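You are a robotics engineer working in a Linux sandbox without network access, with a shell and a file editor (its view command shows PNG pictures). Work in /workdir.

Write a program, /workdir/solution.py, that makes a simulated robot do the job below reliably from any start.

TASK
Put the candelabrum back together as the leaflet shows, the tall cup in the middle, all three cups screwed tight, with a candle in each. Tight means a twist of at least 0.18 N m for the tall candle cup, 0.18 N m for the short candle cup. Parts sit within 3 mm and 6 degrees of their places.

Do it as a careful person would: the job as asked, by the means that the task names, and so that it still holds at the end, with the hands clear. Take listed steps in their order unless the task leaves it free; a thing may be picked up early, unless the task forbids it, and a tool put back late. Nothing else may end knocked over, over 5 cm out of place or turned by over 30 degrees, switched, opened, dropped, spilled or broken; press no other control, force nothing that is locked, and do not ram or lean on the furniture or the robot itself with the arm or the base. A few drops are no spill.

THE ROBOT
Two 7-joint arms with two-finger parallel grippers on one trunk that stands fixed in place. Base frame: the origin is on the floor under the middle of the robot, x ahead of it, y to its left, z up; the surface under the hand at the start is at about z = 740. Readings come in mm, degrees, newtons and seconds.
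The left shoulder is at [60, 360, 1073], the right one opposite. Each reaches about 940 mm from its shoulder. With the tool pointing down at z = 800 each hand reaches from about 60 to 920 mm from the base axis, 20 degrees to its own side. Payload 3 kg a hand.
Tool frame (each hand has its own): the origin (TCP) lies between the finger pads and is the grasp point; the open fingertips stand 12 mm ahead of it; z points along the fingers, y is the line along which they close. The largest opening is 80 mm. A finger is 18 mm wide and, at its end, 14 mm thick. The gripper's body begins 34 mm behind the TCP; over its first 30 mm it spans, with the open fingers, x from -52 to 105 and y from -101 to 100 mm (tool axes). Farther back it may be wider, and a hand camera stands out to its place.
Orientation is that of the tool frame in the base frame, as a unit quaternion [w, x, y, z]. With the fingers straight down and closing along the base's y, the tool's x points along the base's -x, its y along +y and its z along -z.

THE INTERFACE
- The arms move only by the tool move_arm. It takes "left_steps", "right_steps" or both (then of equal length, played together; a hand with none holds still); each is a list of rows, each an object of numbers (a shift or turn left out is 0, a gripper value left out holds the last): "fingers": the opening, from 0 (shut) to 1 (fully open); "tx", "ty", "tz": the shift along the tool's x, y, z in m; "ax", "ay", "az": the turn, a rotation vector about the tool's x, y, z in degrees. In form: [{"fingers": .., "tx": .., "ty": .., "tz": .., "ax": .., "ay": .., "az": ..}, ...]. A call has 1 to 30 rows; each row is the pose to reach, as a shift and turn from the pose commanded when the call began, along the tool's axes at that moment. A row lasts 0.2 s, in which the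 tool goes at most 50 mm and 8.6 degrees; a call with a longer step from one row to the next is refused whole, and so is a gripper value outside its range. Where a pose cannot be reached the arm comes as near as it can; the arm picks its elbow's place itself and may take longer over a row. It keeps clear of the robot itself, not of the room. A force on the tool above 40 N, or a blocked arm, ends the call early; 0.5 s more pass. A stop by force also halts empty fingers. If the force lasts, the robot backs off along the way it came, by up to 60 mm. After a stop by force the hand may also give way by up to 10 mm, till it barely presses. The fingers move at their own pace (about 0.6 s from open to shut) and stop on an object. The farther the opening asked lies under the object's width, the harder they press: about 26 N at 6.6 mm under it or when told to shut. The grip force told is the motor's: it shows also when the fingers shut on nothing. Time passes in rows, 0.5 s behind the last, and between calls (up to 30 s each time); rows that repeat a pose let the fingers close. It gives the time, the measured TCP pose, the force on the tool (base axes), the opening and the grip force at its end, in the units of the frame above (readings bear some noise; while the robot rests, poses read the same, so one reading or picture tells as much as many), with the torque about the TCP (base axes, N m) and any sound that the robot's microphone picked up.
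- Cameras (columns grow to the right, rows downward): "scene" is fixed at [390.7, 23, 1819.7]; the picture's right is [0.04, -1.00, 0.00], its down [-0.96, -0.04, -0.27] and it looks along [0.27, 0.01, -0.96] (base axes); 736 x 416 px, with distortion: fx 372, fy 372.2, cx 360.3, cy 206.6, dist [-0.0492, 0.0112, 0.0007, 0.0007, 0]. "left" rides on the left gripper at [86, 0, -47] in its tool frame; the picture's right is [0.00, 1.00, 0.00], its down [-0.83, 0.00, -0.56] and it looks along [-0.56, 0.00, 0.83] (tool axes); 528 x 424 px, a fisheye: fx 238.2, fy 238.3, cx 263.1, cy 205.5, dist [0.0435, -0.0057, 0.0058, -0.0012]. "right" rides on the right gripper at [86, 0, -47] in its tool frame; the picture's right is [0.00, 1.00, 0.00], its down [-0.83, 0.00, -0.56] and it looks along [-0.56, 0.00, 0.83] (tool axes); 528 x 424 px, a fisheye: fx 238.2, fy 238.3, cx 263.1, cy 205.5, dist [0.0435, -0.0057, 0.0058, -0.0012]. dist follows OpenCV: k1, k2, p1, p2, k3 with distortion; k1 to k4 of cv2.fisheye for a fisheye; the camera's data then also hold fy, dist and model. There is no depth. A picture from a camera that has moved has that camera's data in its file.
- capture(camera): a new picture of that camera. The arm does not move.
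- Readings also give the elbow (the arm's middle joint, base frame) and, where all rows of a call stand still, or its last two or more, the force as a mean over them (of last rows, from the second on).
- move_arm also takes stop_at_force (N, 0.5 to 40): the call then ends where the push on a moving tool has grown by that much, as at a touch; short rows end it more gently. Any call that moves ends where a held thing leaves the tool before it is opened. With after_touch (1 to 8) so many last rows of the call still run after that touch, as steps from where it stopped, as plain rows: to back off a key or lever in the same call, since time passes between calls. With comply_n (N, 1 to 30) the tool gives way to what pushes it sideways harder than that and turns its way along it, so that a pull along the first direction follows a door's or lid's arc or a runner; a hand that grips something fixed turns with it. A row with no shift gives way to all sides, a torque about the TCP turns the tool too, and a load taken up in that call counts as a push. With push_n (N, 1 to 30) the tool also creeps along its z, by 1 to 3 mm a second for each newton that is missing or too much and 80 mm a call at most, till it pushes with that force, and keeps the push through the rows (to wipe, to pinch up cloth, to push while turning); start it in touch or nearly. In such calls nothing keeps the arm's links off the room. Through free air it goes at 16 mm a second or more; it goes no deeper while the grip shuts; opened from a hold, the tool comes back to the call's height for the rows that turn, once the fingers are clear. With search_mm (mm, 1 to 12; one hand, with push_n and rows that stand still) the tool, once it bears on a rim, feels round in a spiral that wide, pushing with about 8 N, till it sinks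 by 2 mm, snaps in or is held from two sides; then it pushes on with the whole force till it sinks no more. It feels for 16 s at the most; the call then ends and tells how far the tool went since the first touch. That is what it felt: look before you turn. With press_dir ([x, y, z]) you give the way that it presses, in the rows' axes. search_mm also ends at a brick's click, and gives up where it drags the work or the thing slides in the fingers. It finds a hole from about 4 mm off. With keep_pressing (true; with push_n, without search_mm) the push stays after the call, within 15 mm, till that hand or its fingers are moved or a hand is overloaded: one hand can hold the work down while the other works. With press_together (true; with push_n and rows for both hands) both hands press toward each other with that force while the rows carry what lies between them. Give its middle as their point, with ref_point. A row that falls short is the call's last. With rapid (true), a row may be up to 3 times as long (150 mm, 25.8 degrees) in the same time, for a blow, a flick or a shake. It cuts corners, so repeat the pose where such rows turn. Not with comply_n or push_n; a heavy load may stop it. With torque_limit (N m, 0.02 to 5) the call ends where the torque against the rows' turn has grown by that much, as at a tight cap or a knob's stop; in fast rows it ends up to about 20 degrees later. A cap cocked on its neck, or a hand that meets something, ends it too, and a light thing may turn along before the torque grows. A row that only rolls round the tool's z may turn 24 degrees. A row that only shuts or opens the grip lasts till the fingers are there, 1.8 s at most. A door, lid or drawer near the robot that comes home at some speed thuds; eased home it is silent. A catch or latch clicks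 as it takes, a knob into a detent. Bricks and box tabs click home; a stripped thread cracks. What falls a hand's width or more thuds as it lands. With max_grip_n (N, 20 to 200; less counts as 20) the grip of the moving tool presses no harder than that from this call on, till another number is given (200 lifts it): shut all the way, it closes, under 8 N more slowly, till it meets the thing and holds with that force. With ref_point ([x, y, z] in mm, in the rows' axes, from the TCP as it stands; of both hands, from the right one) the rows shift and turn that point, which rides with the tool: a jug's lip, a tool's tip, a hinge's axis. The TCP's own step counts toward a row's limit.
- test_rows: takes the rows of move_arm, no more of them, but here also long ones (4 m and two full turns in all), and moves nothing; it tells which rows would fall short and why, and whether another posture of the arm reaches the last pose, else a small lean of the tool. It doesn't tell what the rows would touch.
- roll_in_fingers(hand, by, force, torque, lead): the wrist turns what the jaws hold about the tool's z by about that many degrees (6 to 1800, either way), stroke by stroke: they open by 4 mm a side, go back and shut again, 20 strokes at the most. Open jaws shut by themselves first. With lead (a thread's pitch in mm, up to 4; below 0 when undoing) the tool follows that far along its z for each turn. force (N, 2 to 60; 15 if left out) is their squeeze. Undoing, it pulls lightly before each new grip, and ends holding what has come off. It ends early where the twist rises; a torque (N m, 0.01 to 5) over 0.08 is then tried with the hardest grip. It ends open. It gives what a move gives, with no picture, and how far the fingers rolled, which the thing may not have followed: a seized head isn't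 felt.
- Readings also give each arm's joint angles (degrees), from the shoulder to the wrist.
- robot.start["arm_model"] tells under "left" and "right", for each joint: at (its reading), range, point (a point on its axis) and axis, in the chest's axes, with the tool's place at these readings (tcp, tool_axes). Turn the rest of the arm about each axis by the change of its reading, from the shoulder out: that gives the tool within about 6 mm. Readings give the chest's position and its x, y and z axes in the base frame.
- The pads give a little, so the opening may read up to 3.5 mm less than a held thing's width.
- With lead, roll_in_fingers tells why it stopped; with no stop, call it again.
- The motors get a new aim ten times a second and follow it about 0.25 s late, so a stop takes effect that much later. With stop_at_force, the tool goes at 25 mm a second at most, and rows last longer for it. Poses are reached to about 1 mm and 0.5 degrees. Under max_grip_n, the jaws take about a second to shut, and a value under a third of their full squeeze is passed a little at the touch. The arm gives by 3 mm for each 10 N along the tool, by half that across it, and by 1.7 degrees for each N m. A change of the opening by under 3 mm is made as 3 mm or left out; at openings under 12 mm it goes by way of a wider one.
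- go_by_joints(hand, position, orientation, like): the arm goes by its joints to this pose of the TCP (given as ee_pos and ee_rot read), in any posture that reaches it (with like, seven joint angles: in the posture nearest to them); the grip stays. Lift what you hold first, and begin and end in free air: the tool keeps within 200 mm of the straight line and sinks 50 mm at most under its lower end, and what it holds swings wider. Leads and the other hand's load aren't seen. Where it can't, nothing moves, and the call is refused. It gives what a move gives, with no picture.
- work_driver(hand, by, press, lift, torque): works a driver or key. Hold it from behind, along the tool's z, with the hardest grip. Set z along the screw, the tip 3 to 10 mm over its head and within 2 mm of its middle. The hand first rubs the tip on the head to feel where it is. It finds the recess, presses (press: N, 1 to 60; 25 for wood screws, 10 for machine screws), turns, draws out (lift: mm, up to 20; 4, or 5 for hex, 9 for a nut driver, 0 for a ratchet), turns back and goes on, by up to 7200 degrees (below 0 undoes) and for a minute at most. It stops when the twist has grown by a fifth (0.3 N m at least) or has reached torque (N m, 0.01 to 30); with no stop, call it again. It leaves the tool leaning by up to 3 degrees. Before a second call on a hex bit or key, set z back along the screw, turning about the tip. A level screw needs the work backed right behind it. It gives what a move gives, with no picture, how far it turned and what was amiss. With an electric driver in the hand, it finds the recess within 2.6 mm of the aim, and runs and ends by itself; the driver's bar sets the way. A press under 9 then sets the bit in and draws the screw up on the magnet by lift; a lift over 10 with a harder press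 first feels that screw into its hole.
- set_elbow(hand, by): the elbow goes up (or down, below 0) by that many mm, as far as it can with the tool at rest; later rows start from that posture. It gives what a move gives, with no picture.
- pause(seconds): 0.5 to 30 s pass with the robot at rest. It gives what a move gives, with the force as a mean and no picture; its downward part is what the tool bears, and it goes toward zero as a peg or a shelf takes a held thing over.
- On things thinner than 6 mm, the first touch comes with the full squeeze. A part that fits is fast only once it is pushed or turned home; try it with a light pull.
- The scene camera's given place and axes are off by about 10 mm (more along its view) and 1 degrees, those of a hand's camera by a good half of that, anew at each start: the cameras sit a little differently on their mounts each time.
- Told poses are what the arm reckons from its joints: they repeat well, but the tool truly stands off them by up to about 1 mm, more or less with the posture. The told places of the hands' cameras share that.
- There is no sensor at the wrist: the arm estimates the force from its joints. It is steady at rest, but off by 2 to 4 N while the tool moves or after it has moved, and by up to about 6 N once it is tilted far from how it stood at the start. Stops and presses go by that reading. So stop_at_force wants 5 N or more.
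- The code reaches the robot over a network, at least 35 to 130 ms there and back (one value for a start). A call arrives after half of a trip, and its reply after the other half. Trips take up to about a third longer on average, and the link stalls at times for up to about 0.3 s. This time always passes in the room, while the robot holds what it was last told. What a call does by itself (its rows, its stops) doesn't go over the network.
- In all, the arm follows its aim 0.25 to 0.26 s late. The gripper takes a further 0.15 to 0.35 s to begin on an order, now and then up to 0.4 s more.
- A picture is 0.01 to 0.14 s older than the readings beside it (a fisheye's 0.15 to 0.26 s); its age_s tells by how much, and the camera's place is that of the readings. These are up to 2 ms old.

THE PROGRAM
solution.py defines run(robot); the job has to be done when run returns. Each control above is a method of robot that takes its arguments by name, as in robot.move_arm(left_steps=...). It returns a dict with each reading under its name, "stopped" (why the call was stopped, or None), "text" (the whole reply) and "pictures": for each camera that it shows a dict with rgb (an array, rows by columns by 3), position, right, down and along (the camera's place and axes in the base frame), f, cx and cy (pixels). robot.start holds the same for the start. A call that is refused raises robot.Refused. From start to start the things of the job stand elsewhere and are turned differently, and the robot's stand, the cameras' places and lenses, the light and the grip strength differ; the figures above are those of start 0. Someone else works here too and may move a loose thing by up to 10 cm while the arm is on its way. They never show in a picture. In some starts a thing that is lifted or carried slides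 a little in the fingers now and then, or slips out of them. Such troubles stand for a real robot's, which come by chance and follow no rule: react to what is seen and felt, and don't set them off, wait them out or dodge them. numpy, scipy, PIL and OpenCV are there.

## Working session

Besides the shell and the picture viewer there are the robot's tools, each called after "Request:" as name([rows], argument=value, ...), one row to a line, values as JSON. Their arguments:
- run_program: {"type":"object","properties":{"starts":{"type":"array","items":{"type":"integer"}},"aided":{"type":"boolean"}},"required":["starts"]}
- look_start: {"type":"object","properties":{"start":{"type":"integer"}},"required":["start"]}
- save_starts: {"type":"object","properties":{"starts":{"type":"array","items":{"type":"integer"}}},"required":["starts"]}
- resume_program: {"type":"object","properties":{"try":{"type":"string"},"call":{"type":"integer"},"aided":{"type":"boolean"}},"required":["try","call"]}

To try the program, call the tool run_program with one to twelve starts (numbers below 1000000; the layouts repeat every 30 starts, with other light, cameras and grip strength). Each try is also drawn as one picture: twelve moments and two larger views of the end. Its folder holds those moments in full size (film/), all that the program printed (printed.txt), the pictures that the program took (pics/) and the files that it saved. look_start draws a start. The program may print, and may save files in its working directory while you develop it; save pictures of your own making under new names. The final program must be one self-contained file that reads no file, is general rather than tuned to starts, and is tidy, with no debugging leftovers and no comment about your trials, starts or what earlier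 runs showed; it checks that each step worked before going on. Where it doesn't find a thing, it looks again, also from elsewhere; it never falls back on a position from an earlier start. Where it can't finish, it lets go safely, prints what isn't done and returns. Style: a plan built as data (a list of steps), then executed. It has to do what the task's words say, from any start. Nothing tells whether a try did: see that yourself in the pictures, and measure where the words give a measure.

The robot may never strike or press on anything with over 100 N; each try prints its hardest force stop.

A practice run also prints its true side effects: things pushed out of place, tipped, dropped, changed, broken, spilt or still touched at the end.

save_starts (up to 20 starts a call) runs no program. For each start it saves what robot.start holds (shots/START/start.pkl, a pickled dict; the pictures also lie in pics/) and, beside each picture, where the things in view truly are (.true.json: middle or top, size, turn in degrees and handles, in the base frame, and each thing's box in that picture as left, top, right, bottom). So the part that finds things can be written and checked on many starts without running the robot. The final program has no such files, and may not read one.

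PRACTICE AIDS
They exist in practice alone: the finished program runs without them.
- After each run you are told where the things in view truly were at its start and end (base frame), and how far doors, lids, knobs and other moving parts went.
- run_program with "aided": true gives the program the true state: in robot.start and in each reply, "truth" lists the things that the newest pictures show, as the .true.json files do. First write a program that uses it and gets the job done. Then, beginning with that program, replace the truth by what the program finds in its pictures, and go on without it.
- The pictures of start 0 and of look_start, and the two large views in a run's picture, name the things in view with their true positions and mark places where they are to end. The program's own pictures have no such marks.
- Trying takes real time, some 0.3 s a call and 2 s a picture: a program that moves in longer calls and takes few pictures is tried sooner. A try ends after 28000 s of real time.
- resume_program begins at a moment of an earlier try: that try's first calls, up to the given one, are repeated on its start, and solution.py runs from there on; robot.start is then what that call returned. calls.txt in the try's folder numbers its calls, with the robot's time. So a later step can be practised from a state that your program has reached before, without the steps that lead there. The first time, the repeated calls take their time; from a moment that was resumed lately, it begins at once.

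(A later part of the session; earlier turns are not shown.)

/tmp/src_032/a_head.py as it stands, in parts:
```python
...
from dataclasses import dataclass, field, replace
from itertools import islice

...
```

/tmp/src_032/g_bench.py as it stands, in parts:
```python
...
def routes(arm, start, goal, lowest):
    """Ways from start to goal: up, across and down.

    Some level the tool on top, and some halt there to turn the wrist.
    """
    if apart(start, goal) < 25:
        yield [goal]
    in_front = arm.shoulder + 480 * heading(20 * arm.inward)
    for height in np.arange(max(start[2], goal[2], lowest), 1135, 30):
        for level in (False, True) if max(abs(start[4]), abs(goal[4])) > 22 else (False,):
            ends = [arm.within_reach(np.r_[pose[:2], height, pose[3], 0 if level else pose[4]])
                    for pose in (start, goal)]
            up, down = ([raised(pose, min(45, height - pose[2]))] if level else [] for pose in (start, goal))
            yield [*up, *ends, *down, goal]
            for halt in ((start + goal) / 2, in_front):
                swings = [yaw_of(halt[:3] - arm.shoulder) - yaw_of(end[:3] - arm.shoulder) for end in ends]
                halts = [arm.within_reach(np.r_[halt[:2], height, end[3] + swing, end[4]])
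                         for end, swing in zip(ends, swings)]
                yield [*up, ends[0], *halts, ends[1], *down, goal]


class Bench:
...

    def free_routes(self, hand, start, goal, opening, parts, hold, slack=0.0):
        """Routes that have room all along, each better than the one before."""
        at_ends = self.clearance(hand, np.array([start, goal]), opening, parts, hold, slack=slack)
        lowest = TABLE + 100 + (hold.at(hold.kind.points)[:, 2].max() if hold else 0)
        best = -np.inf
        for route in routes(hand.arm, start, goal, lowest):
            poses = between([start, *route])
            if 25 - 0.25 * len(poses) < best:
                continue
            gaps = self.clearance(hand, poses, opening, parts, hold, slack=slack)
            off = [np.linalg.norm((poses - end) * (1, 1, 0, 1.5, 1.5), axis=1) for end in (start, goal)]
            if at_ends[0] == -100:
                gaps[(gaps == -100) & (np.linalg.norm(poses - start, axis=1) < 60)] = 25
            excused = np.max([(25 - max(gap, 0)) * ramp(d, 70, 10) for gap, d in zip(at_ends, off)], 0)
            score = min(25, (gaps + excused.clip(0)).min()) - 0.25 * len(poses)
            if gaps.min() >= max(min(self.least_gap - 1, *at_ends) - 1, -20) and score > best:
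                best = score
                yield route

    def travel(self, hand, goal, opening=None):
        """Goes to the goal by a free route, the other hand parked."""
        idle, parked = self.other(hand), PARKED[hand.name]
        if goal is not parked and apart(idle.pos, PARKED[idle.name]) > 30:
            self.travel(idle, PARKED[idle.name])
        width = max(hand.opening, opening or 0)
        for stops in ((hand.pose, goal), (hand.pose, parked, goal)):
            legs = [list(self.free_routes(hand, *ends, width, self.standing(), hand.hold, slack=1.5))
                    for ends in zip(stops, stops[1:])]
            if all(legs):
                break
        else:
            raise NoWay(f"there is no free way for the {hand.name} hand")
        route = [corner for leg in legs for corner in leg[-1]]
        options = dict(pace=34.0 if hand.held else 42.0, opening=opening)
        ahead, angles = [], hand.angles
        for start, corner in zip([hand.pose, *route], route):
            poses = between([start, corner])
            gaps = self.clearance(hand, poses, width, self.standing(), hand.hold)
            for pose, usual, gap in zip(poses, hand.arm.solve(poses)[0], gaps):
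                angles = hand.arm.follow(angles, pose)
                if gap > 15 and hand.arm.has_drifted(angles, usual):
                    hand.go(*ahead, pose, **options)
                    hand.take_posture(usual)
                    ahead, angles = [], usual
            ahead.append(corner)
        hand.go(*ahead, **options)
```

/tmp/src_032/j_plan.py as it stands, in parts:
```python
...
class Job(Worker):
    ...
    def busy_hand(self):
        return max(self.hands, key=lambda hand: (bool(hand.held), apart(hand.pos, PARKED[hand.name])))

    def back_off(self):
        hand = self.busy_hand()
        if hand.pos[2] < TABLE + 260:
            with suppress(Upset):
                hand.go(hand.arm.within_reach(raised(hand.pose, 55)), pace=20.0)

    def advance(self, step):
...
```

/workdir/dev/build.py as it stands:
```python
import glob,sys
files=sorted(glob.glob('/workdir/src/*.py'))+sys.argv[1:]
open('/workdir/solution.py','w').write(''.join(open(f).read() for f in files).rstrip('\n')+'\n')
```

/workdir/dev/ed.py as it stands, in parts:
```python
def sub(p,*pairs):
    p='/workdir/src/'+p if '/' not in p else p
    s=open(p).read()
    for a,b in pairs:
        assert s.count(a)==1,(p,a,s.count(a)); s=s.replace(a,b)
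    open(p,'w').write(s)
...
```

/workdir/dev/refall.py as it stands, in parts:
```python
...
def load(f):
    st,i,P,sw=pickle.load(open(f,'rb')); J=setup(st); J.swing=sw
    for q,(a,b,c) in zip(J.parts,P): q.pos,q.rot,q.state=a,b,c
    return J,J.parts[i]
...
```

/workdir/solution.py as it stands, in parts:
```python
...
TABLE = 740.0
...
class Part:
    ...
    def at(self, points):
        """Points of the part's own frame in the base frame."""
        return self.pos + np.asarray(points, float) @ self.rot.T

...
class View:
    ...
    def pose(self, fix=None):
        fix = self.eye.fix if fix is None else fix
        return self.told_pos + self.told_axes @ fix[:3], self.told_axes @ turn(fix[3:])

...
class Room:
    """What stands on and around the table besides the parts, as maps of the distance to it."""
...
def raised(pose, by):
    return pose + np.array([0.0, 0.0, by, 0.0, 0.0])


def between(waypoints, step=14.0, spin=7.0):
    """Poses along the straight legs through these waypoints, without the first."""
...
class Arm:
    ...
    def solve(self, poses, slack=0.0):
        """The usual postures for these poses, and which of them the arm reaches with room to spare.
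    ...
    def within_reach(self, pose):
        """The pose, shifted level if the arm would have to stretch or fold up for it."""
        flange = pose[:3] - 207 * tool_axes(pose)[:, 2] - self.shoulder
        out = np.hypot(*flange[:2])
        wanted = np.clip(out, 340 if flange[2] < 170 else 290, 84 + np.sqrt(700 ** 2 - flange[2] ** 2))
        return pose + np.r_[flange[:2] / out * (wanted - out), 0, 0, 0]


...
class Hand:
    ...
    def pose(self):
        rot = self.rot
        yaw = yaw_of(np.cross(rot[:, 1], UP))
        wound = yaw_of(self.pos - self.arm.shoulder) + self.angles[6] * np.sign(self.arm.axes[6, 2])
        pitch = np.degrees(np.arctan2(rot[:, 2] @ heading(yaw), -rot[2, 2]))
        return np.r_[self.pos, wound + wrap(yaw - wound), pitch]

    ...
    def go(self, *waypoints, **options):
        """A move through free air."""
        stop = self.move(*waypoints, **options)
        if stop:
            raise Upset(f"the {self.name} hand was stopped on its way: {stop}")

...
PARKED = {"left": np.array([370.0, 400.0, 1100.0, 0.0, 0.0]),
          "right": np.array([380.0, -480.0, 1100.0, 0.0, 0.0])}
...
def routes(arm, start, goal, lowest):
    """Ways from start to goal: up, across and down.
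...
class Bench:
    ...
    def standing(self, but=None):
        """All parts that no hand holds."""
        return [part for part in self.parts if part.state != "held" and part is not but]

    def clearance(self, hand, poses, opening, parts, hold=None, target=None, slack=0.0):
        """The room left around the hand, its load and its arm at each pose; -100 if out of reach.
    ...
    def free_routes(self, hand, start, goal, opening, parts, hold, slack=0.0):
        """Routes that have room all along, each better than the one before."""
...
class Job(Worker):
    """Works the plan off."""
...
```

```bash
cd /workdir && cat > /tmp/d1.py <<'E'
import pickle, numpy as np, json, sys
sys.path.insert(0,'/workdir')
import solution as S
from solution import *
R='runs/042_start232/'
st=pickle.load(open(R+'start.pkl','rb'))
class Rb: start=st; Refused=Exception
J=Job(Rb)
s=pickle.load(open(R+'s0162.pkl','rb'))
for p,(n,pos,rot,state) in zip(J.parts,s['parts']):
    assert p.kind.name==n
    p.pos,p.rot,p.state=pos,rot,state
J.room=Room.__new__(Room); J.room.__dict__.update(pickle.load(open(R+'room.pkl','rb')))
for l in open(R+'trace.jsonl'):
    r=json.loads(l)
    if r['n']>=161 and 'right_ee_pos' in r:
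        J.right.reading.update(r)
        h=J.right
        print(r['n'],np.round(h.pose),'sol',np.round(h.arm.solve(h.pose[None],1.5)[0]),h.arm.solve(h.pose[None],1.5)[1],J.clearance(h,h.pose[None],h.opening,J.standing(),None,slack=1.5), len(list(J.free_routes(h,h.pose,PARKED['right'],h.opening,J.standing(),None,slack=1.5))))
start=h.pose; goal=PARKED['right']
for route in routes(h.arm,start,goal,TABLE+100):
    poses=between([start,*route]); g=J.clearance(h,poses,h.opening,J.standing(),None,slack=1.5)
    print(np.round(route[0]),len(route),np.round(g).astype(int).tolist()[:40])
E
/tmp/py /tmp/d1.py
```

```text
161 [393. 123. 803. 129. -44.] sol [[ 68.  42.  -2. 100. -41.  67. -37.]] [ True] [10.90549168] 1
163 [393. 122. 858. 129. -44.] sol [[ 68.  35.  -2. 102. -40.  71. -40.]] [ True] [29.71585018] 0
164 [394. 123. 913. 129. -44.] sol [[ 68.  30.  -1. 103. -39.  75. -43.]] [ True] [0.48010337] 0
165 [394. 123. 968. 129. -44.] sol [[ 68.  25.  -1. 102. -38.  80. -46.]] [ True] [-15.94735058] 0
166 [ 394.  123. 1023.  129.  -44.] sol [[ 68.  21.  -0.  99. -38.  85. -49.]] [ True] [-13.9312777] 0
167 [ 394.  123. 1023.  129.  -44.] sol [[ 68.  22.  -0.  99. -38.  85. -49.]] [ True] [-14.31426819] 0
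[ 394.  123. 1100.  129.  -44.] 3 [-20, -30, -39, -48, -55, -61, -51, -40, -27, -13, 1, 17, 33, 50, 67, 84, 102, 120, 139, 157, 176, 190, 205, 219, 233, 247, 262, 276, 291, 305, 317, 323, 330, 335, 340, 344, 349, 354, 360, 366]
[ 394.  123. 1100.  129.  -44.] 5 [-20, -30, -39, -48, -55, -61, -50, -39, -28, -16, -5, 7, 19, 31, 43, 55, 67, 79, 92, 104, 117, 130, 143, 155, 168, 181, 194, 208, 222, 239, 257, 266, 277, 288, 300, 302, 303, 305, 309, 314]
[ 394.  123. 1100.  129.  -44.] 5 [-20, -30, -39, -48, -55, -61, -51, -40, -29, -17, -5, 7, 20, 33, 46, 60, 73, 87, 101, 115, 129, 143, 157, 172, 187, 199, 209, 220, 231, 242, 253, 258, 267, 278, 287, 287, 286, 286, 285, 285]
[ 394.  123. 1068.  129.  -44.] 5 [-18, -27, -36, -44, -41, -28, -6, 19, 46, 73, 82, 95, 107, 119, 131, 143, 155, 167, 179, 190, 202, 213, 224, 235, 246, 257, 268, 279, 289, 292, 294, 297, 301, 306, 311, 317, 323, 330, 335, 339]
[ 394.  123. 1068.  129.  -44.] 7 [-18, -27, -36, -44, -41, -28, -6, 19, 46, 73, 82, 95, 107, 119, 131, 143, 155, 167, 179, 190, 202, 213, 224, 235, 246, 257, 268, 279, 289, 291, 292, 294, 296, 297, 297, 298, 299, 300, 302, 303]
[ 394.  123. 1068.  129.  -44.] 7 [-18, -27, -36, -44, -41, -28, -6, 19, 46, 73, 82, 93, 104, 115, 125, 136, 147, 157, 168, 178, 189, 199, 210, 220, 231, 241, 252, 262, 273, 280, 280, 280, 282, 284, 285, 286, 286, 287, 288, 288]
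[ 394.  123. 1130.  129.  -44.] 3 [-20, -31, -40, -49, -56, -62, -66, -66, -55, -42, -28, -14, 2, 18, 34, 51, 68, 86, 104, 122, 141, 160, 175, 189, 204, 218, 232, 247, 261, 276, 290, 305, 319, 333, 347, 360, 365, 369, 374, 379]
[ 394.  123. 1130.  129.  -44.] 5 [-20, -31, -40, -49, -56, -62, -66, -66, -55, -43, -32, -20, -8, 4, 16, 28, 40, 53, 65, 78, 90, 103, 115, 128, 141, 154, 167, 180, 193, 207, 222, 240, 253, 264, 275, 288, 300, 311, 321, 330]
[ 394.  123. 1130.  129.  -44.] 5 [-20, -31, -40, -49, -56, -62, -66, -66, -56, -45, -33, -21, -8, 5, 18, 31, 44, 58, 71, 85, 99, 113, 127, 142, 156, 171, 182, 192, 203, 214, 225, 236, 247, 254, 263, 275, 288, 301, 313, 315]
[ 394.  123. 1068.  129.  -44.] 5 [-18, -27, -36, -44, -43, -29, -6, 21, 50, 73, 84, 97, 109, 121, 133, 144, 156, 167, 179, 190, 201, 213, 224, 235, 246, 257, 268, 278, 289, 299, 310, 320, 329, 333, 338, 344, 349, 355, 360, 364]
[ 394.  123. 1068.  129.  -44.] 7 [-18, -27, -36, -44, -43, -29, -6, 21, 50, 73, 84, 97, 109, 121, 133, 144, 156, 167, 179, 190, 201, 213, 224, 235, 246, 257, 268, 278, 289, 299, 310, 320, 325, 325, 326, 326, 327, 328, 330, 330]
[ 394.  123. 1068.  129.  -44.] 7 [-18, -27, -36, -44, -43, -29, -6, 21, 50, 73, 84, 95, 106, 116, 127, 137, 148, 159, 169, 180, 190, 201, 211, 221, 232, 242, 253, 263, 274, 284, 295, 305, 311, 313, 314, 315, 316, 316, 317, 317]
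```

```bash
cd /workdir && cp -r src /tmp/src_e5 && cat dev/ed.py | head -30 && cat > /tmp/e6.py <<'E'
from ed import sub
sub('src/g_bench.py','''    for height in np.arange(max(start[2], goal[2], lowest), 1135, 30):
''','''    for height in np.arange(lowest, 1135, 30):
''')
sub('src/g_bench.py','''    def free_routes(self, hand, start, goal, opening, parts, hold, slack=0.0):
        """Routes that have room all along, each better than the one before."""
        at_ends = self.clearance(hand, np.array([start, goal]), opening, parts, hold, slack=slack)
        lowest = TABLE + 100 + (hold.at(hold.kind.points)[:, 2].max() if hold else 0)
''','''    def free_routes(self, hand, start, goal, opening, parts, hold, slack=0.0, low=False):
        """Routes that have room all along, each better than the one before.

        They cross at the height of the higher end at least; low ones may cross under it.
        """
        at_ends = self.clearance(hand, np.array([start, goal]), opening, parts, hold, slack=slack)
        lowest = max(TABLE + 100 + (hold.at(hold.kind.points)[:, 2].max() if hold else 0),
                     (min if low else max)(start[2], goal[2]))
''')
sub('src/g_bench.py','''        for stops in ((hand.pose, goal), (hand.pose, parked, goal)):
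            legs = [list(self.free_routes(hand, *ends, width, self.standing(), hand.hold, slack=1.5))
''','''        for low, stops in product((False, True), ((hand.pose, goal), (hand.pose, parked, goal))):
            legs = [list(self.free_routes(hand, *ends, width, self.standing(), hand.hold, slack=1.5, low=low))
''')
sub('src/a_head.py','from itertools import islice','from itertools import islice, product')
sub('src/j_plan.py','''        hand = self.busy_hand()
        if hand.pos[2] < TABLE + 260:
            with suppress(Upset):
                hand.go(hand.arm.within_reach(raised(hand.pose, 55)), pace=20.0)
''','''        """Lifts the busy hand a little, unless it would get too close to the other one or to the room."""
        hand = self.busy_hand()
        higher = hand.arm.within_reach(raised(hand.pose, 55))
        now, then = self.clearance(hand, np.array([hand.pose, higher]), hand.opening, [], slack=30.0)
        if hand.pos[2] < TABLE + 260 and then >= min(now, 10):
            with suppress(Upset):
                hand.go(higher, pace=20.0)
''')
E
/tmp/py /tmp/e6.py && python dev/build.py && awk 'length>110' solution.py | wc -l && sed -i 's/len(list(J.free_routes(h,h.pose,PARKED\[.right.\],h.opening,J.standing(),None,slack=1.5))))/[np.round(r[-1]).tolist() for r in [list(J.free_routes(h,h.pose,PARKED["right"],h.opening,J.standing(),None,slack=1.5,low=True))] if r])/; /^start=h.pose/,$d' /tmp/d1.py && /tmp/py /tmp/d1.py
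```

```text
def sub(p,*pairs):
    p='/workdir/src/'+p if '/' not in p else p
    s=open(p).read()
    for a,b in pairs:
        assert s.count(a)==1,(p,a,s.count(a)); s=s.replace(a,b)
    open(p,'w').write(s)
def between(p,a,b,new):
    p='/workdir/src/'+p if '/' not in p else p
    s=open(p).read(); assert s.count(a)==1,(p,a,s.count(a)); i=s.index(a); j=s.index(b,i+1) if b else len(s)
    open(p,'w').write(s[:i]+new+s[j:])Traceback (most recent call last):
  File "/tmp/e6.py", line 2, in <module>
    sub('src/g_bench.py','''    for height in np.arange(max(start[2], goal[2], lowest), 1135, 30):
    ~~~^^^^^^^^^^^^^^^^^^^^^^^^^^^^^^^^^^^^^^^^^^^^^^^^^^^^^^^^^^^^^^^^^^^^^^^^^^^^^^^^^^^^^^^^^^^
    ''','''    for height in np.arange(lowest, 1135, 30):
    ^^^^^^^^^^^^^^^^^^^^^^^^^^^^^^^^^^^^^^^^^^^^^^^^^^^^^
    ''')
    ^^^^
  File "/workdir/dev/ed.py", line 4, in sub
    for a,b in pairs:
        ^^^
ValueError: too many values to unpack (expected 2)
```

```bash
cd /workdir && sed -i '1s/.*/import ed\ndef sub(p,a,b): ed.sub(p,(a,b))/' /tmp/e6.py && /tmp/py /tmp/e6.py && python dev/build.py && awk 'length>110' solution.py | wc -l && sed -i 's/len(list(J.free_routes(h,h.pose,PARKED\[.right.\],h.opening,J.standing(),None,slack=1.5))))/[np.round(r[-1]).tolist() for r in [list(J.free_routes(h,h.pose,PARKED["right"],h.opening,J.standing(),None,slack=1.5,low=True))] if r])/; /^start=h.pose/,$d' /tmp/d1.py && /tmp/py /tmp/d1.py; diff /tmp/solution_e5.py solution.py
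```

```text
0
161 [393. 123. 803. 129. -44.] sol [[ 68.  42.  -2. 100. -41.  67. -37.]] [ True] [10.90549168] [[[393.0, 123.0, 840.0, 129.0, -44.0], [380.0, -480.0, 840.0, 0.0, 0.0], [380.0, -480.0, 1100.0, 0.0, 0.0]]]
163 [393. 122. 858. 129. -44.] sol [[ 68.  35.  -2. 102. -40.  71. -40.]] [ True] [29.71585018] [[[393.0, 122.0, 858.0, 129.0, -44.0], [380.0, -480.0, 858.0, 0.0, 0.0], [380.0, -480.0, 1100.0, 0.0, 0.0]]]
164 [394. 123. 913. 129. -44.] sol [[ 68.  30.  -1. 103. -39.  75. -43.]] [ True] [0.48010337] [[[394.0, 123.0, 913.0, 129.0, -44.0], [380.0, -480.0, 913.0, 0.0, 0.0], [380.0, -480.0, 1100.0, 0.0, 0.0]]]
165 [394. 123. 968. 129. -44.] sol [[ 68.  25.  -1. 102. -38.  80. -46.]] [ True] [-15.94735058] [[[394.0, 123.0, 968.0, 129.0, -44.0], [380.0, -480.0, 968.0, 0.0, 0.0], [380.0, -480.0, 1100.0, 0.0, 0.0]]]
166 [ 394.  123. 1023.  129.  -44.] sol [[ 68.  21.  -0.  99. -38.  85. -49.]] [ True] [-13.9312777] [[[394.0, 123.0, 1023.0, 129.0, -44.0], [380.0, -480.0, 1023.0, 0.0, 0.0], [380.0, -480.0, 1100.0, 0.0, 0.0]]]
167 [ 394.  123. 1023.  129.  -44.] sol [[ 68.  22.  -0.  99. -38.  85. -49.]] [ True] [-14.31426819] [[[394.0, 123.0, 1023.0, 129.0, -44.0], [380.0, -480.0, 1023.0, 0.0, 0.0], [380.0, -480.0, 1100.0, 0.0, 0.0]]]
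10c10
< from itertools import islice
---
> from itertools import islice, product
1124c1124
<     for height in np.arange(max(start[2], goal[2], lowest), 1135, 30):
---
>     for height in np.arange(lowest, 1135, 30):
1213,1214c1213,1217
<     def free_routes(self, hand, start, goal, opening, parts, hold, slack=0.0):
<         """Routes that have room all along, each better than the one before."""
---
>     def free_routes(self, hand, start, goal, opening, parts, hold, slack=0.0, low=False):
>         """Routes that have room all along, each better than the one before.
> 
>         They cross at the height of the higher end at least; low ones may cross under it.
>         """
1216c1219,1220
<         lowest = TABLE + 100 + (hold.at(hold.kind.points)[:, 2].max() if hold else 0)
---
>         lowest = max(TABLE + 100 + (hold.at(hold.kind.points)[:, 2].max() if hold else 0),
>                      (min if low else max)(start[2], goal[2]))
1238,1239c1242,1243
<         for stops in ((hand.pose, goal), (hand.pose, parked, goal)):
<             legs = [list(self.free_routes(hand, *ends, width, self.standing(), hand.hold, slack=1.5))
---
>         for low, stops in product((False, True), ((hand.pose, goal), (hand.pose, parked, goal))):
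>             legs = [list(self.free_routes(hand, *ends, width, self.standing(), hand.hold, slack=1.5, low=low))
1940a1945
>         """Lifts the busy hand a little, unless it would get too close to the other one or to the room."""
1942c1947,1949
<         if hand.pos[2] < TABLE + 260:
---
>         higher = hand.arm.within_reach(raised(hand.pose, 55))
>         now, then = self.clearance(hand, np.array([hand.pose, higher]), hand.opening, [], slack=30.0)
>         if hand.pos[2] < TABLE + 260 and then >= min(now, 10):
1944c1951
<                 hand.go(hand.arm.within_reach(raised(hand.pose, 55)), pace=20.0)
---
>                 hand.go(higher, pace=20.0)
```

```bash
cd /workdir && cat dev/dry.sh; N=2 timeout 400 bash dev/dry.sh 1 13 2>&1 | tail -12; python dev/build.py; python -m pyflakes solution.py 2>/dev/null; cp solution.py /tmp/solution_e6.py; md5sum solution.py
```

```text
#!/bin/bash
# usage: dry.sh starts...  (two processes)
export OMP_NUM_THREADS=1; cd /workdir
printf '%s\n' "$@" | xargs -P2 -I{} sh -c 'timeout 400 python dev/fake.py {} > out/dry_{}.txt 2>&1 || echo "{} TIMEOUT/ERR" >> out/dry_{}.txt'
for s in "$@"; do uniq -c out/dry_$s.txt | sed 's/^ *1 //' | cut -c1-260 | tail -${N:-7}; done
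1 ok t=793 calls=300 pics=72 resets=10 cpu=63 worst=(12, 1, [668.0, 264.0, 754.0, -0.0, 0.0]) swing=-99
     L:bell L:flut L:ruby L:bead L:cros L:spoo L:drip L:tall/24 v L:tall L:drip L:drip L:shor L:shor L:cand/12 L:cand R:cand/24
13 ok t=826 calls=321 pics=75 resets=15 cpu=60 worst=(28, 2, [776.0, 299.0, 754.0, -33.0, 0.0]) swing=-106
     L:bell L:flut L:ruby L:bead L:cros L:spoo L:drip L:tall/24 v L:tall L:drip L:drip L:shor R:shor R:cand R:cand/24 R:cand/-47 v L:cand
e0da4b69ff0109cb4fe9d0e4ae494d0f  solution.py
```

Request:
run_program(starts=[241,242,243,244,245,246,247,248,249,250], aided=false)

```text
start 241: the program ran to its end; ended at 918 s after 400 calls; force stops 1, the hardest at 40 N; side effects: none; picture: runs/043_start241/film.png
truly, at the start (base frame, mm): marble base middle [508.0, 293.0, 829.0], turned 79.0 degrees; bell foot middle [668.0, 263.0, 750.0], turned -133.0 degrees; fluted stem middle [539.0, 125.0, 760.0], turned -6.0 degrees; ruby glass ball middle [388.0, 441.0, 754.0], turned 78.0 degrees; beaded collar middle [755.0, 347.0, 745.0], turned 95.0 degrees; cross arm middle [743.0, 453.0, 753.0], turned 16.0 degrees; spool neck middle [753.0, 278.0, 749.0], turned 178.0 degrees; drip pan middle [571.0, 21.0, 745.0], turned -57.0 degrees; dinner candle middle [450.0, 143.0, 773.0], turned -44.0 degrees; drip pan middle [478.0, -228.0, 745.0], turned -154.0 degrees; dinner candle middle [713.0, 150.0, 773.0], turned 33.0 degrees; drip pan middle [366.0, 55.0, 745.0], turned -140.0 degrees; dinner candle middle [816.0, -206.0, 773.0], turned -105.0 degrees; tall candle cup middle [645.0, 4.0, 755.0], turned -99.0 degrees; short candle cup middle [628.0, 158.0, 758.0], turned 90.0 degrees; short candle cup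 middle [601.0, -90.0, 758.0], turned 129.0 degrees
truly, at the end (base frame, mm): marble base middle [504.0, 296.0, 829.0], turned 76.0 degrees; bell foot middle [504.0, 295.0, 785.0], turned -145.0 degrees; fluted stem middle [504.0, 295.0, 815.0], turned -17.0 degrees; ruby glass ball middle [504.0, 296.0, 849.0], turned 65.0 degrees; beaded collar middle [504.0, 296.0, 868.0], turned 97.0 degrees; cross arm middle [504.0, 296.0, 886.0], turned 77.0 degrees; drip pan middle [485.0, 213.0, 890.0], turned 66.0 degrees; dinner candle middle [486.0, 212.0, 939.0], turned -42.0 degrees; drip pan middle [523.0, 379.0, 890.0], turned 88.0 degrees; dinner candle middle [524.0, 378.0, 939.0], turned 35.0 degrees; drip pan middle [504.0, 295.0, 908.0], turned -153.0 degrees; dinner candle middle [504.0, 296.0, 966.0], turned 32.0 degrees; tall candle cup middle [504.0, 296.0, 929.0], turned -135.0 degrees; short candle cup middle [523.0, 378.0, 907.0], turned 58.0 degrees; short candle cup middle [486.0, 213.0, 907.0], turned 121.0 degrees; knurled nut middle [610.0, -522.0, 832.0], turned -90.0 degrees
Trying again: the marble base has shifted.
Trying again: the short candle cup isn't where it was.
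The candelabrum is put together.

start 242: the program ran to its end; ended at 1021 s after 409 calls; force stops 0; side effects: none; picture: runs/043_start242/film.png
truly, at the start (base frame, mm): marble base middle [660.0, 215.0, 829.0], turned -90.0 degrees; bell foot middle [689.0, 376.0, 750.0], turned 5.0 degrees; fluted stem middle [560.0, 256.0, 760.0], turned 91.0 degrees; ruby glass ball middle [782.0, 485.0, 754.0], turned 169.0 degrees; beaded collar middle [864.0, 134.0, 745.0], turned -127.0 degrees; cross arm middle [481.0, 487.0, 753.0], turned -42.0 degrees; spool neck middle [470.0, 232.0, 749.0], turned -144.0 degrees; drip pan middle [519.0, 154.0, 745.0], turned -51.0 degrees; dinner candle middle [890.0, -199.0, 773.0], turned -164.0 degrees; drip pan middle [782.0, 119.0, 745.0], turned -170.0 degrees; dinner candle middle [757.0, 50.0, 773.0], turned -39.0 degrees; drip pan middle [673.0, -141.0, 745.0], turned -50.0 degrees; dinner candle middle [669.0, -12.0, 773.0], turned 100.0 degrees; tall candle cup middle [783.0, 269.0, 755.0], turned -113.0 degrees; short candle cup middle [590.0, 104.0, 758.0], turned 57.0 degrees; short candle cup middle [513.0, 60.0, 758.0], turned -20.0 degrees
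truly, at the end (base frame, mm): marble base middle [654.0, 208.0, 829.0], turned -95.0 degrees; bell foot middle [654.0, 208.0, 785.0], turned 1.0 degrees; fluted stem middle [654.0, 208.0, 815.0], turned 87.0 degrees; ruby glass ball middle [654.0, 208.0, 849.0], turned 165.0 degrees; beaded collar middle [654.0, 208.0, 868.0], turned -132.0 degrees; cross arm middle [654.0, 208.0, 886.0], turned 9.0 degrees; spool neck middle [654.0, 208.0, 894.0], turned -134.0 degrees; drip pan middle [654.0, 208.0, 908.0], turned -55.0 degrees; dinner candle middle [655.0, 208.0, 966.0], turned -171.0 degrees; drip pan middle [570.0, 195.0, 890.0], turned 125.0 degrees; dinner candle middle [570.0, 194.0, 939.0], turned -46.0 degrees; drip pan middle [739.0, 223.0, 890.0], turned -153.0 degrees; dinner candle middle [739.0, 222.0, 939.0], turned 93.0 degrees; tall candle cup middle [654.0, 208.0, 929.0], turned 151.0 degrees; short candle cup middle [738.0, 222.0, 907.0], turned 31.0 degrees; short candle cup middle [571.0, 194.0, 907.0], turned -46.0 degrees
Trying again: the drip pan slipped out of the fingers.
Trying again: the marble base has shifted.
The candelabrum is put together.

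start 243: the program ran to its end; ended at 1014 s after 426 calls; force stops 0; side effects: none; picture: runs/043_start243/film.png
truly, at the start (base frame, mm): marble base middle [702.0, 250.0, 829.0], turned -72.0 degrees; bell foot middle [522.0, 131.0, 750.0], turned 75.0 degrees; fluted stem middle [685.0, 564.0, 760.0], turned 86.0 degrees; ruby glass ball middle [635.0, 376.0, 754.0], turned -172.0 degrees; beaded collar middle [862.0, 203.0, 745.0], turned 50.0 degrees; cross arm middle [829.0, 486.0, 753.0], turned 112.0 degrees; spool neck middle [631.0, 481.0, 749.0], turned 49.0 degrees; drip pan middle [718.0, 389.0, 745.0], turned -143.0 degrees; dinner candle middle [833.0, 304.0, 773.0], turned 73.0 degrees; drip pan middle [611.0, 1.0, 745.0], turned -170.0 degrees; dinner candle middle [598.0, -239.0, 773.0], turned -20.0 degrees; drip pan middle [440.0, 112.0, 745.0], turned 164.0 degrees; dinner candle middle [879.0, -74.0, 773.0], turned -169.0 degrees; tall candle cup middle [798.0, 116.0, 755.0], turned 52.0 degrees; short candle cup middle [636.0, 65.0, 758.0], turned 127.0 degrees; short candle cup middle [711.0, -135.0, 758.0], turned 79.0 degrees
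truly, at the end (base frame, mm): marble base middle [672.0, 250.0, 829.0], turned -73.0 degrees; bell foot middle [672.0, 250.0, 785.0], turned 80.0 degrees; fluted stem middle [672.0, 250.0, 815.0], turned 75.0 degrees; ruby glass ball middle [672.0, 250.0, 849.0], turned 176.0 degrees; beaded collar middle [672.0, 250.0, 868.0], turned 53.0 degrees; cross arm middle [672.0, 250.0, 886.0], turned 77.0 degrees; spool neck middle [672.0, 250.0, 894.0], turned -10.0 degrees; drip pan middle [672.0, 250.0, 908.0], turned -140.0 degrees; dinner candle middle [653.0, 167.0, 939.0], turned 76.0 degrees; drip pan middle [654.0, 168.0, 890.0], turned -32.0 degrees; dinner candle middle [691.0, 333.0, 939.0], turned -17.0 degrees; drip pan middle [691.0, 334.0, 890.0], turned 48.0 degrees; dinner candle middle [673.0, 250.0, 966.0], turned -153.0 degrees; tall candle cup middle [672.0, 250.0, 929.0], turned -174.0 degrees; short candle cup middle [691.0, 333.0, 907.0], turned 102.0 degrees; short candle cup middle [653.0, 167.0, 907.0], turned -170.0 degrees
Trying again: the spool neck isn't where it was.
The candelabrum is put together.

start 244: the program ran to its end; ended at 442 s after 175 calls; force stops 0; side effects: none; picture: runs/043_start244/film.png
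truly, at the start (base frame, mm): marble base middle [643.0, 221.0, 829.0], turned 0.0 degrees; bell foot middle [478.0, 168.0, 750.0], turned -35.0 degrees; fluted stem middle [397.0, 498.0, 760.0], turned 118.0 degrees; ruby glass ball middle [665.0, 472.0, 754.0], turned -6.0 degrees; beaded collar middle [520.0, 323.0, 745.0], turned 133.0 degrees; cross arm middle [779.0, 405.0, 753.0], turned 95.0 degrees; spool neck middle [702.0, 394.0, 749.0], turned 116.0 degrees; drip pan middle [703.0, 73.0, 745.0], turned 158.0 degrees; dinner candle middle [757.0, -13.0, 773.0], turned 132.0 degrees; drip pan middle [512.0, -213.0, 745.0], turned 157.0 degrees; dinner candle middle [785.0, -80.0, 773.0], turned -20.0 degrees; drip pan middle [509.0, 29.0, 745.0], turned -69.0 degrees; dinner candle middle [867.0, -144.0, 773.0], turned -92.0 degrees; tall candle cup middle [558.0, 105.0, 755.0], turned -126.0 degrees; short candle cup middle [544.0, -88.0, 758.0], turned -78.0 degrees; short candle cup middle [624.0, -109.0, 758.0], turned -4.0 degrees
truly, at the end (base frame, mm): marble base middle [643.0, 221.0, 829.0], turned 0.0 degrees; bell foot middle [643.0, 220.0, 785.0], turned -33.0 degrees; fluted stem middle [643.0, 221.0, 815.0], turned 120.0 degrees; ruby glass ball middle [643.0, 221.0, 849.0], turned -4.0 degrees; beaded collar middle [643.0, 221.0, 868.0], turned 135.0 degrees; cross arm middle [643.0, 220.0, 886.0], turned 76.0 degrees; spool neck middle [642.0, 221.0, 894.0], turned 116.0 degrees; drip pan middle [643.0, 221.0, 908.0], turned -141.0 degrees; dinner candle middle [757.0, -13.0, 773.0], turned 132.0 degrees; drip pan middle [512.0, -213.0, 745.0], turned 157.0 degrees; dinner candle middle [785.0, -80.0, 773.0], turned -20.0 degrees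; drip pan middle [509.0, 29.0, 745.0], turned -69.0 degrees; dinner candle middle [867.0, -144.0, 773.0], turned -92.0 degrees; tall candle cup middle [612.0, 116.0, 755.0], turned -104.0 degrees; short candle cup middle [544.0, -88.0, 758.0], turned -78.0 degrees; short candle cup middle [624.0, -109.0, 758.0], turned -4.0 degrees
Trying again: the tall candle cup slipped out of the fingers.
Trying again: no hand can get at the tall candle cup.
Gave up: no hand can get at the tall candle cup. Not done: put the tall candle cup (middle); tighten the tall candle cup (middle); put the drip pan (side); put the drip pan (side); put the short candle cup (side); tighten the short candle cup (side); put the short candle cup (side); tighten the short candle cup (side); put the candle (side); put the candle (side); put the candle (middle).

start 245: the program ran to its end; ended at 1034 s after 433 calls; force stops 0; side effects: none; picture: runs/043_start245/film.png
truly, at the start (base frame, mm): marble base middle [583.0, 273.0, 829.0], turned -168.0 degrees; bell foot middle [687.0, 533.0, 750.0], turned 160.0 degrees; fluted stem middle [564.0, 571.0, 760.0], turned -22.0 degrees; ruby glass ball middle [561.0, 415.0, 754.0], turned 53.0 degrees; beaded collar middle [443.0, 436.0, 745.0], turned -35.0 degrees; cross arm middle [756.0, 372.0, 753.0], turned -119.0 degrees; spool neck middle [439.0, 525.0, 749.0], turned -170.0 degrees; drip pan middle [525.0, -66.0, 745.0], turned -114.0 degrees; dinner candle middle [576.0, 140.0, 773.0], turned -23.0 degrees; drip pan middle [852.0, 14.0, 745.0], turned 128.0 degrees; dinner candle middle [659.0, -29.0, 773.0], turned 126.0 degrees; drip pan middle [750.0, 224.0, 745.0], turned -94.0 degrees; dinner candle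 middle [787.0, -120.0, 773.0], turned 130.0 degrees; tall candle cup middle [493.0, 22.0, 755.0], turned -43.0 degrees; short candle cup middle [493.0, 141.0, 758.0], turned -152.0 degrees; short candle cup middle [670.0, -117.0, 758.0], turned 138.0 degrees
truly, at the end (base frame, mm): marble base middle [583.0, 273.0, 829.0], turned -168.0 degrees; bell foot middle [583.0, 273.0, 785.0], turned 151.0 degrees; fluted stem middle [583.0, 273.0, 815.0], turned -32.0 degrees; ruby glass ball middle [583.0, 273.0, 849.0], turned 42.0 degrees; beaded collar middle [584.0, 273.0, 868.0], turned -44.0 degrees; cross arm middle [583.0, 273.0, 886.0], turned -115.0 degrees; drip pan middle [547.0, 196.0, 890.0], turned 25.0 degrees; dinner candle middle [548.0, 197.0, 939.0], turned -19.0 degrees; drip pan middle [620.0, 350.0, 890.0], turned 131.0 degrees; dinner candle middle [619.0, 350.0, 939.0], turned 130.0 degrees; drip pan middle [583.0, 273.0, 908.0], turned -90.0 degrees; dinner candle middle [584.0, 274.0, 966.0], turned -165.0 degrees; tall candle cup middle [583.0, 273.0, 929.0], turned 160.0 degrees; short candle cup middle [620.0, 350.0, 907.0], turned 135.0 degrees; short candle cup middle [547.0, 196.0, 907.0], turned 94.0 degrees; dial bridge middle [610.0, -510.0, 830.0], turned -90.0 degrees
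Trying again: the tall candle cup doesn't look as expected.
The candelabrum is put together.

start 246: the program ran to its end; ended at 1021 s after 413 calls; force stops 0; side effects: none; picture: runs/043_start246/film.png
truly, at the start (base frame, mm): marble base middle [660.0, 215.0, 829.0], turned -90.0 degrees; bell foot middle [582.0, 431.0, 750.0], turned 68.0 degrees; fluted stem middle [785.0, 208.0, 760.0], turned 70.0 degrees; ruby glass ball middle [692.0, 327.0, 754.0], turned 166.0 degrees; beaded collar middle [812.0, 269.0, 745.0], turned -84.0 degrees; cross arm middle [831.0, 417.0, 753.0], turned -100.0 degrees; spool neck middle [660.0, 389.0, 749.0], turned -22.0 degrees; drip pan middle [447.0, 222.0, 745.0], turned 77.0 degrees; dinner candle middle [815.0, 119.0, 773.0], turned -143.0 degrees; drip pan middle [617.0, -156.0, 745.0], turned -152.0 degrees; dinner candle middle [480.0, 20.0, 773.0], turned 49.0 degrees; drip pan middle [614.0, -23.0, 745.0], turned -111.0 degrees; dinner candle middle [733.0, -113.0, 773.0], turned 64.0 degrees; tall candle cup middle [533.0, 243.0, 755.0], turned 146.0 degrees; short candle cup middle [616.0, 103.0, 758.0], turned 31.0 degrees; short candle cup middle [690.0, -184.0, 758.0], turned -33.0 degrees
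truly, at the end (base frame, mm): marble base middle [661.0, 212.0, 829.0], turned -92.0 degrees; bell foot middle [661.0, 212.0, 785.0], turned 67.0 degrees; fluted stem middle [661.0, 212.0, 815.0], turned 65.0 degrees; ruby glass ball middle [661.0, 212.0, 849.0], turned 155.0 degrees; beaded collar middle [661.0, 211.0, 868.0], turned -84.0 degrees; cross arm middle [660.0, 212.0, 886.0], turned -76.0 degrees; spool neck middle [661.0, 212.0, 894.0], turned -9.0 degrees; drip pan middle [661.0, 212.0, 908.0], turned 60.0 degrees; dinner candle middle [680.0, 129.0, 939.0], turned -142.0 degrees; drip pan middle [640.0, 296.0, 890.0], turned 146.0 degrees; dinner candle middle [640.0, 295.0, 939.0], turned 48.0 degrees; drip pan middle [681.0, 130.0, 890.0], turned -6.0 degrees; dinner candle middle [661.0, 212.0, 966.0], turned 64.0 degrees; tall candle cup middle [661.0, 212.0, 929.0], turned 109.0 degrees; short candle cup middle [640.0, 295.0, 907.0], turned -35.0 degrees; short candle cup middle [680.0, 130.0, 907.0], turned -8.0 degrees
The candelabrum is put together.

start 247: the program ran to its end; ended at 1167 s after 475 calls; force stops 0; side effects: none; picture: runs/043_start247/film.png
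truly, at the start (base frame, mm): marble base middle [738.0, 256.0, 829.0], turned -88.0 degrees; bell foot middle [752.0, 398.0, 750.0], turned 13.0 degrees; fluted stem middle [760.0, 612.0, 760.0], turned 46.0 degrees; ruby glass ball middle [757.0, 547.0, 754.0], turned 82.0 degrees; beaded collar middle [909.0, 260.0, 745.0], turned 155.0 degrees; cross arm middle [842.0, 487.0, 753.0], turned -176.0 degrees; spool neck middle [662.0, 433.0, 749.0], turned -94.0 degrees; drip pan middle [602.0, 249.0, 745.0], turned 27.0 degrees; dinner candle middle [772.0, 15.0, 773.0], turned 92.0 degrees; drip pan middle [504.0, 81.0, 745.0], turned -25.0 degrees; dinner candle middle [521.0, 144.0, 773.0], turned 72.0 degrees; drip pan middle [700.0, -3.0, 745.0], turned -147.0 degrees; dinner candle middle [548.0, -1.0, 773.0], turned 135.0 degrees; tall candle cup middle [851.0, 152.0, 755.0], turned -70.0 degrees; short candle cup middle [691.0, 125.0, 758.0], turned 61.0 degrees; short candle cup middle [747.0, 64.0, 758.0], turned -83.0 degrees
truly, at the end (base frame, mm): marble base middle [620.0, 91.0, 829.0], turned -88.0 degrees; bell foot middle [620.0, 90.0, 785.0], turned 14.0 degrees; fluted stem middle [620.0, 91.0, 815.0], turned 46.0 degrees; ruby glass ball middle [620.0, 91.0, 849.0], turned 107.0 degrees; beaded collar middle [620.0, 91.0, 868.0], turned 142.0 degrees; cross arm middle [620.0, 91.0, 886.0], turned -102.0 degrees; spool neck middle [620.0, 91.0, 894.0], turned -76.0 degrees; drip pan middle [638.0, 175.0, 890.0], turned 60.0 degrees; dinner candle middle [620.0, 90.0, 966.0], turned 95.0 degrees; drip pan middle [620.0, 91.0, 908.0], turned -7.0 degrees; dinner candle middle [603.0, 8.0, 939.0], turned 60.0 degrees; drip pan middle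 [603.0, 9.0, 890.0], turned -68.0 degrees; dinner candle middle [637.0, 174.0, 939.0], turned 139.0 degrees; tall candle cup middle [620.0, 91.0, 929.0], turned -148.0 degrees; short candle cup middle [603.0, 8.0, 907.0], turned 20.0 degrees; short candle cup middle [638.0, 174.0, 907.0], turned -103.0 degrees
Trying again: no hand can get at the candle.
The candelabrum is put together.

start 248: the program ran to its end; ended at 1295 s after 579 calls; force stops 0; side effects: none; picture: runs/043_start248/film.png
truly, at the start (base frame, mm): marble base middle [649.0, 138.0, 829.0], turned -91.0 degrees; bell foot middle [765.0, 460.0, 750.0], turned -85.0 degrees; fluted stem middle [663.0, 409.0, 760.0], turned -24.0 degrees; ruby glass ball middle [779.0, 375.0, 754.0], turned -105.0 degrees; beaded collar middle [445.0, 285.0, 745.0], turned 167.0 degrees; cross arm middle [732.0, 301.0, 753.0], turned -11.0 degrees; spool neck middle [571.0, 275.0, 749.0], turned 42.0 degrees; drip pan middle [472.0, 108.0, 745.0], turned -60.0 degrees; dinner candle middle [751.0, 74.0, 773.0], turned -136.0 degrees; drip pan middle [859.0, 118.0, 745.0], turned -128.0 degrees; dinner candle middle [540.0, 0.0, 773.0], turned -120.0 degrees; drip pan middle [453.0, -190.0, 745.0], turned -51.0 degrees; dinner candle middle [869.0, -158.0, 773.0], turned 92.0 degrees; tall candle cup middle [701.0, 9.0, 755.0], turned -3.0 degrees; short candle cup middle [779.0, 148.0, 758.0], turned -154.0 degrees; short candle cup middle [602.0, -117.0, 758.0], turned 140.0 degrees
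truly, at the end (base frame, mm): marble base middle [621.0, 138.0, 829.0], turned -91.0 degrees; bell foot middle [621.0, 138.0, 785.0], turned -82.0 degrees; fluted stem middle [621.0, 138.0, 815.0], turned -32.0 degrees; ruby glass ball middle [621.0, 138.0, 849.0], turned -113.0 degrees; beaded collar middle [621.0, 138.0, 868.0], turned 160.0 degrees; cross arm middle [621.0, 138.0, 886.0], turned 68.0 degrees; drip pan middle [621.0, 138.0, 908.0], turned -113.0 degrees; dinner candle middle [652.0, 217.0, 939.0], turned -143.0 degrees; drip pan middle [589.0, 60.0, 890.0], turned 149.0 degrees; dinner candle middle [590.0, 59.0, 939.0], turned -127.0 degrees; drip pan middle [652.0, 218.0, 890.0], turned -163.0 degrees; dinner candle middle [622.0, 138.0, 966.0], turned 101.0 degrees; tall candle cup middle [621.0, 138.0, 929.0], turned -29.0 degrees; short candle cup middle [652.0, 217.0, 907.0], turned -162.0 degrees; short candle cup middle [589.0, 59.0, 907.0], turned 133.0 degrees; knurled nut middle [660.0, -522.0, 832.0], turned -90.0 degrees
The candelabrum is put together.

start 249: the program ran to its end; ended at 1016 s after 421 calls; force stops 0; side effects: none; picture: runs/043_start249/film.png
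truly, at the start (base frame, mm): marble base middle [455.0, 275.0, 829.0], turned 23.0 degrees; bell foot middle [768.0, 39.0, 750.0], turned 98.0 degrees; fluted stem middle [596.0, 350.0, 760.0], turned 120.0 degrees; ruby glass ball middle [501.0, 409.0, 754.0], turned -165.0 degrees; beaded collar middle [682.0, 6.0, 745.0], turned 170.0 degrees; cross arm middle [770.0, 426.0, 753.0], turned -80.0 degrees; spool neck middle [467.0, 475.0, 749.0], turned -38.0 degrees; drip pan middle [677.0, 133.0, 745.0], turned -47.0 degrees; dinner candle middle [589.0, 249.0, 773.0], turned 19.0 degrees; drip pan middle [433.0, 80.0, 745.0], turned 81.0 degrees; dinner candle middle [536.0, 43.0, 773.0], turned 178.0 degrees; drip pan middle [577.0, -152.0, 745.0], turned -117.0 degrees; dinner candle middle [786.0, -219.0, 773.0], turned -135.0 degrees; tall candle cup middle [707.0, 269.0, 755.0], turned -86.0 degrees; short candle cup middle [542.0, 130.0, 758.0], turned -102.0 degrees; short candle cup middle [649.0, -68.0, 758.0], turned 165.0 degrees
truly, at the end (base frame, mm): marble base middle [455.0, 275.0, 829.0], turned 23.0 degrees; bell foot middle [455.0, 275.0, 785.0], turned 101.0 degrees; fluted stem middle [454.0, 275.0, 815.0], turned 121.0 degrees; ruby glass ball middle [455.0, 275.0, 849.0], turned -160.0 degrees; beaded collar middle [455.0, 275.0, 868.0], turned 172.0 degrees; cross arm middle [455.0, 275.0, 886.0], turned -104.0 degrees; drip pan middle [434.0, 192.0, 890.0], turned 135.0 degrees; dinner candle middle [435.0, 193.0, 939.0], turned 20.0 degrees; drip pan middle [455.0, 275.0, 908.0], turned 98.0 degrees; dinner candle middle [476.0, 358.0, 939.0], turned 178.0 degrees; drip pan middle [476.0, 358.0, 890.0], turned 123.0 degrees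; dinner candle middle [454.0, 275.0, 966.0], turned -104.0 degrees; tall candle cup middle [455.0, 275.0, 929.0], turned -141.0 degrees; short candle cup middle [475.0, 358.0, 907.0], turned -123.0 degrees; short candle cup middle [435.0, 192.0, 907.0], turned 145.0 degrees; knurled nut middle [610.0, -522.0, 832.0], turned -90.0 degrees
Trying again: the marble base has shifted.
The candelabrum is put together.

start 250: the program ran to its end; ended at 1083 s after 417 calls; force stops 0; side effects: none; picture: runs/043_start250/film.png
truly, at the start (base frame, mm): marble base middle [603.0, 79.0, 829.0], turned -95.0 degrees; bell foot middle [792.0, 341.0, 750.0], turned -93.0 degrees; fluted stem middle [724.0, 420.0, 760.0], turned -82.0 degrees; ruby glass ball middle [438.0, 366.0, 754.0], turned 166.0 degrees; beaded collar middle [477.0, 166.0, 745.0], turned 95.0 degrees; cross arm middle [739.0, 263.0, 753.0], turned -9.0 degrees; spool neck middle [549.0, 214.0, 749.0], turned 129.0 degrees; drip pan middle [530.0, -112.0, 745.0], turned -44.0 degrees; dinner candle middle [430.0, 104.0, 773.0], turned -155.0 degrees; drip pan middle [753.0, 120.0, 745.0], turned -155.0 degrees; dinner candle middle [655.0, 189.0, 773.0], turned -13.0 degrees; drip pan middle [519.0, -207.0, 745.0], turned 171.0 degrees; dinner candle middle [837.0, -18.0, 773.0], turned -77.0 degrees; tall candle cup middle [464.0, 282.0, 755.0], turned 71.0 degrees; short candle cup middle [823.0, 79.0, 758.0], turned -98.0 degrees; short candle cup middle [631.0, -147.0, 758.0], turned 105.0 degrees
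truly, at the end (base frame, mm): marble base middle [603.0, 79.0, 829.0], turned -95.0 degrees; bell foot middle [603.0, 79.0, 785.0], turned -90.0 degrees; fluted stem middle [603.0, 79.0, 815.0], turned -77.0 degrees; ruby glass ball middle [604.0, 79.0, 849.0], turned 173.0 degrees; beaded collar middle [604.0, 79.0, 868.0], turned 94.0 degrees; cross arm middle [603.0, 79.0, 886.0], turned 31.0 degrees; spool neck middle [603.0, 79.0, 894.0], turned 176.0 degrees; drip pan middle [531.0, 35.0, 890.0], turned 32.0 degrees; dinner candle middle [676.0, 124.0, 939.0], turned -153.0 degrees; drip pan middle [604.0, 80.0, 908.0], turned -154.0 degrees; dinner candle middle [531.0, 34.0, 939.0], turned -12.0 degrees; drip pan middle [677.0, 123.0, 890.0], turned 52.0 degrees; dinner candle middle [604.0, 80.0, 966.0], turned -61.0 degrees; tall candle cup middle [603.0, 79.0, 929.0], turned 27.0 degrees; short candle cup middle [676.0, 123.0, 907.0], turned -138.0 degrees; short candle cup middle [531.0, 35.0, 907.0], turned 82.0 degrees
Trying again: the short candle cup slipped out of the fingers.
The candelabrum is put together.
```

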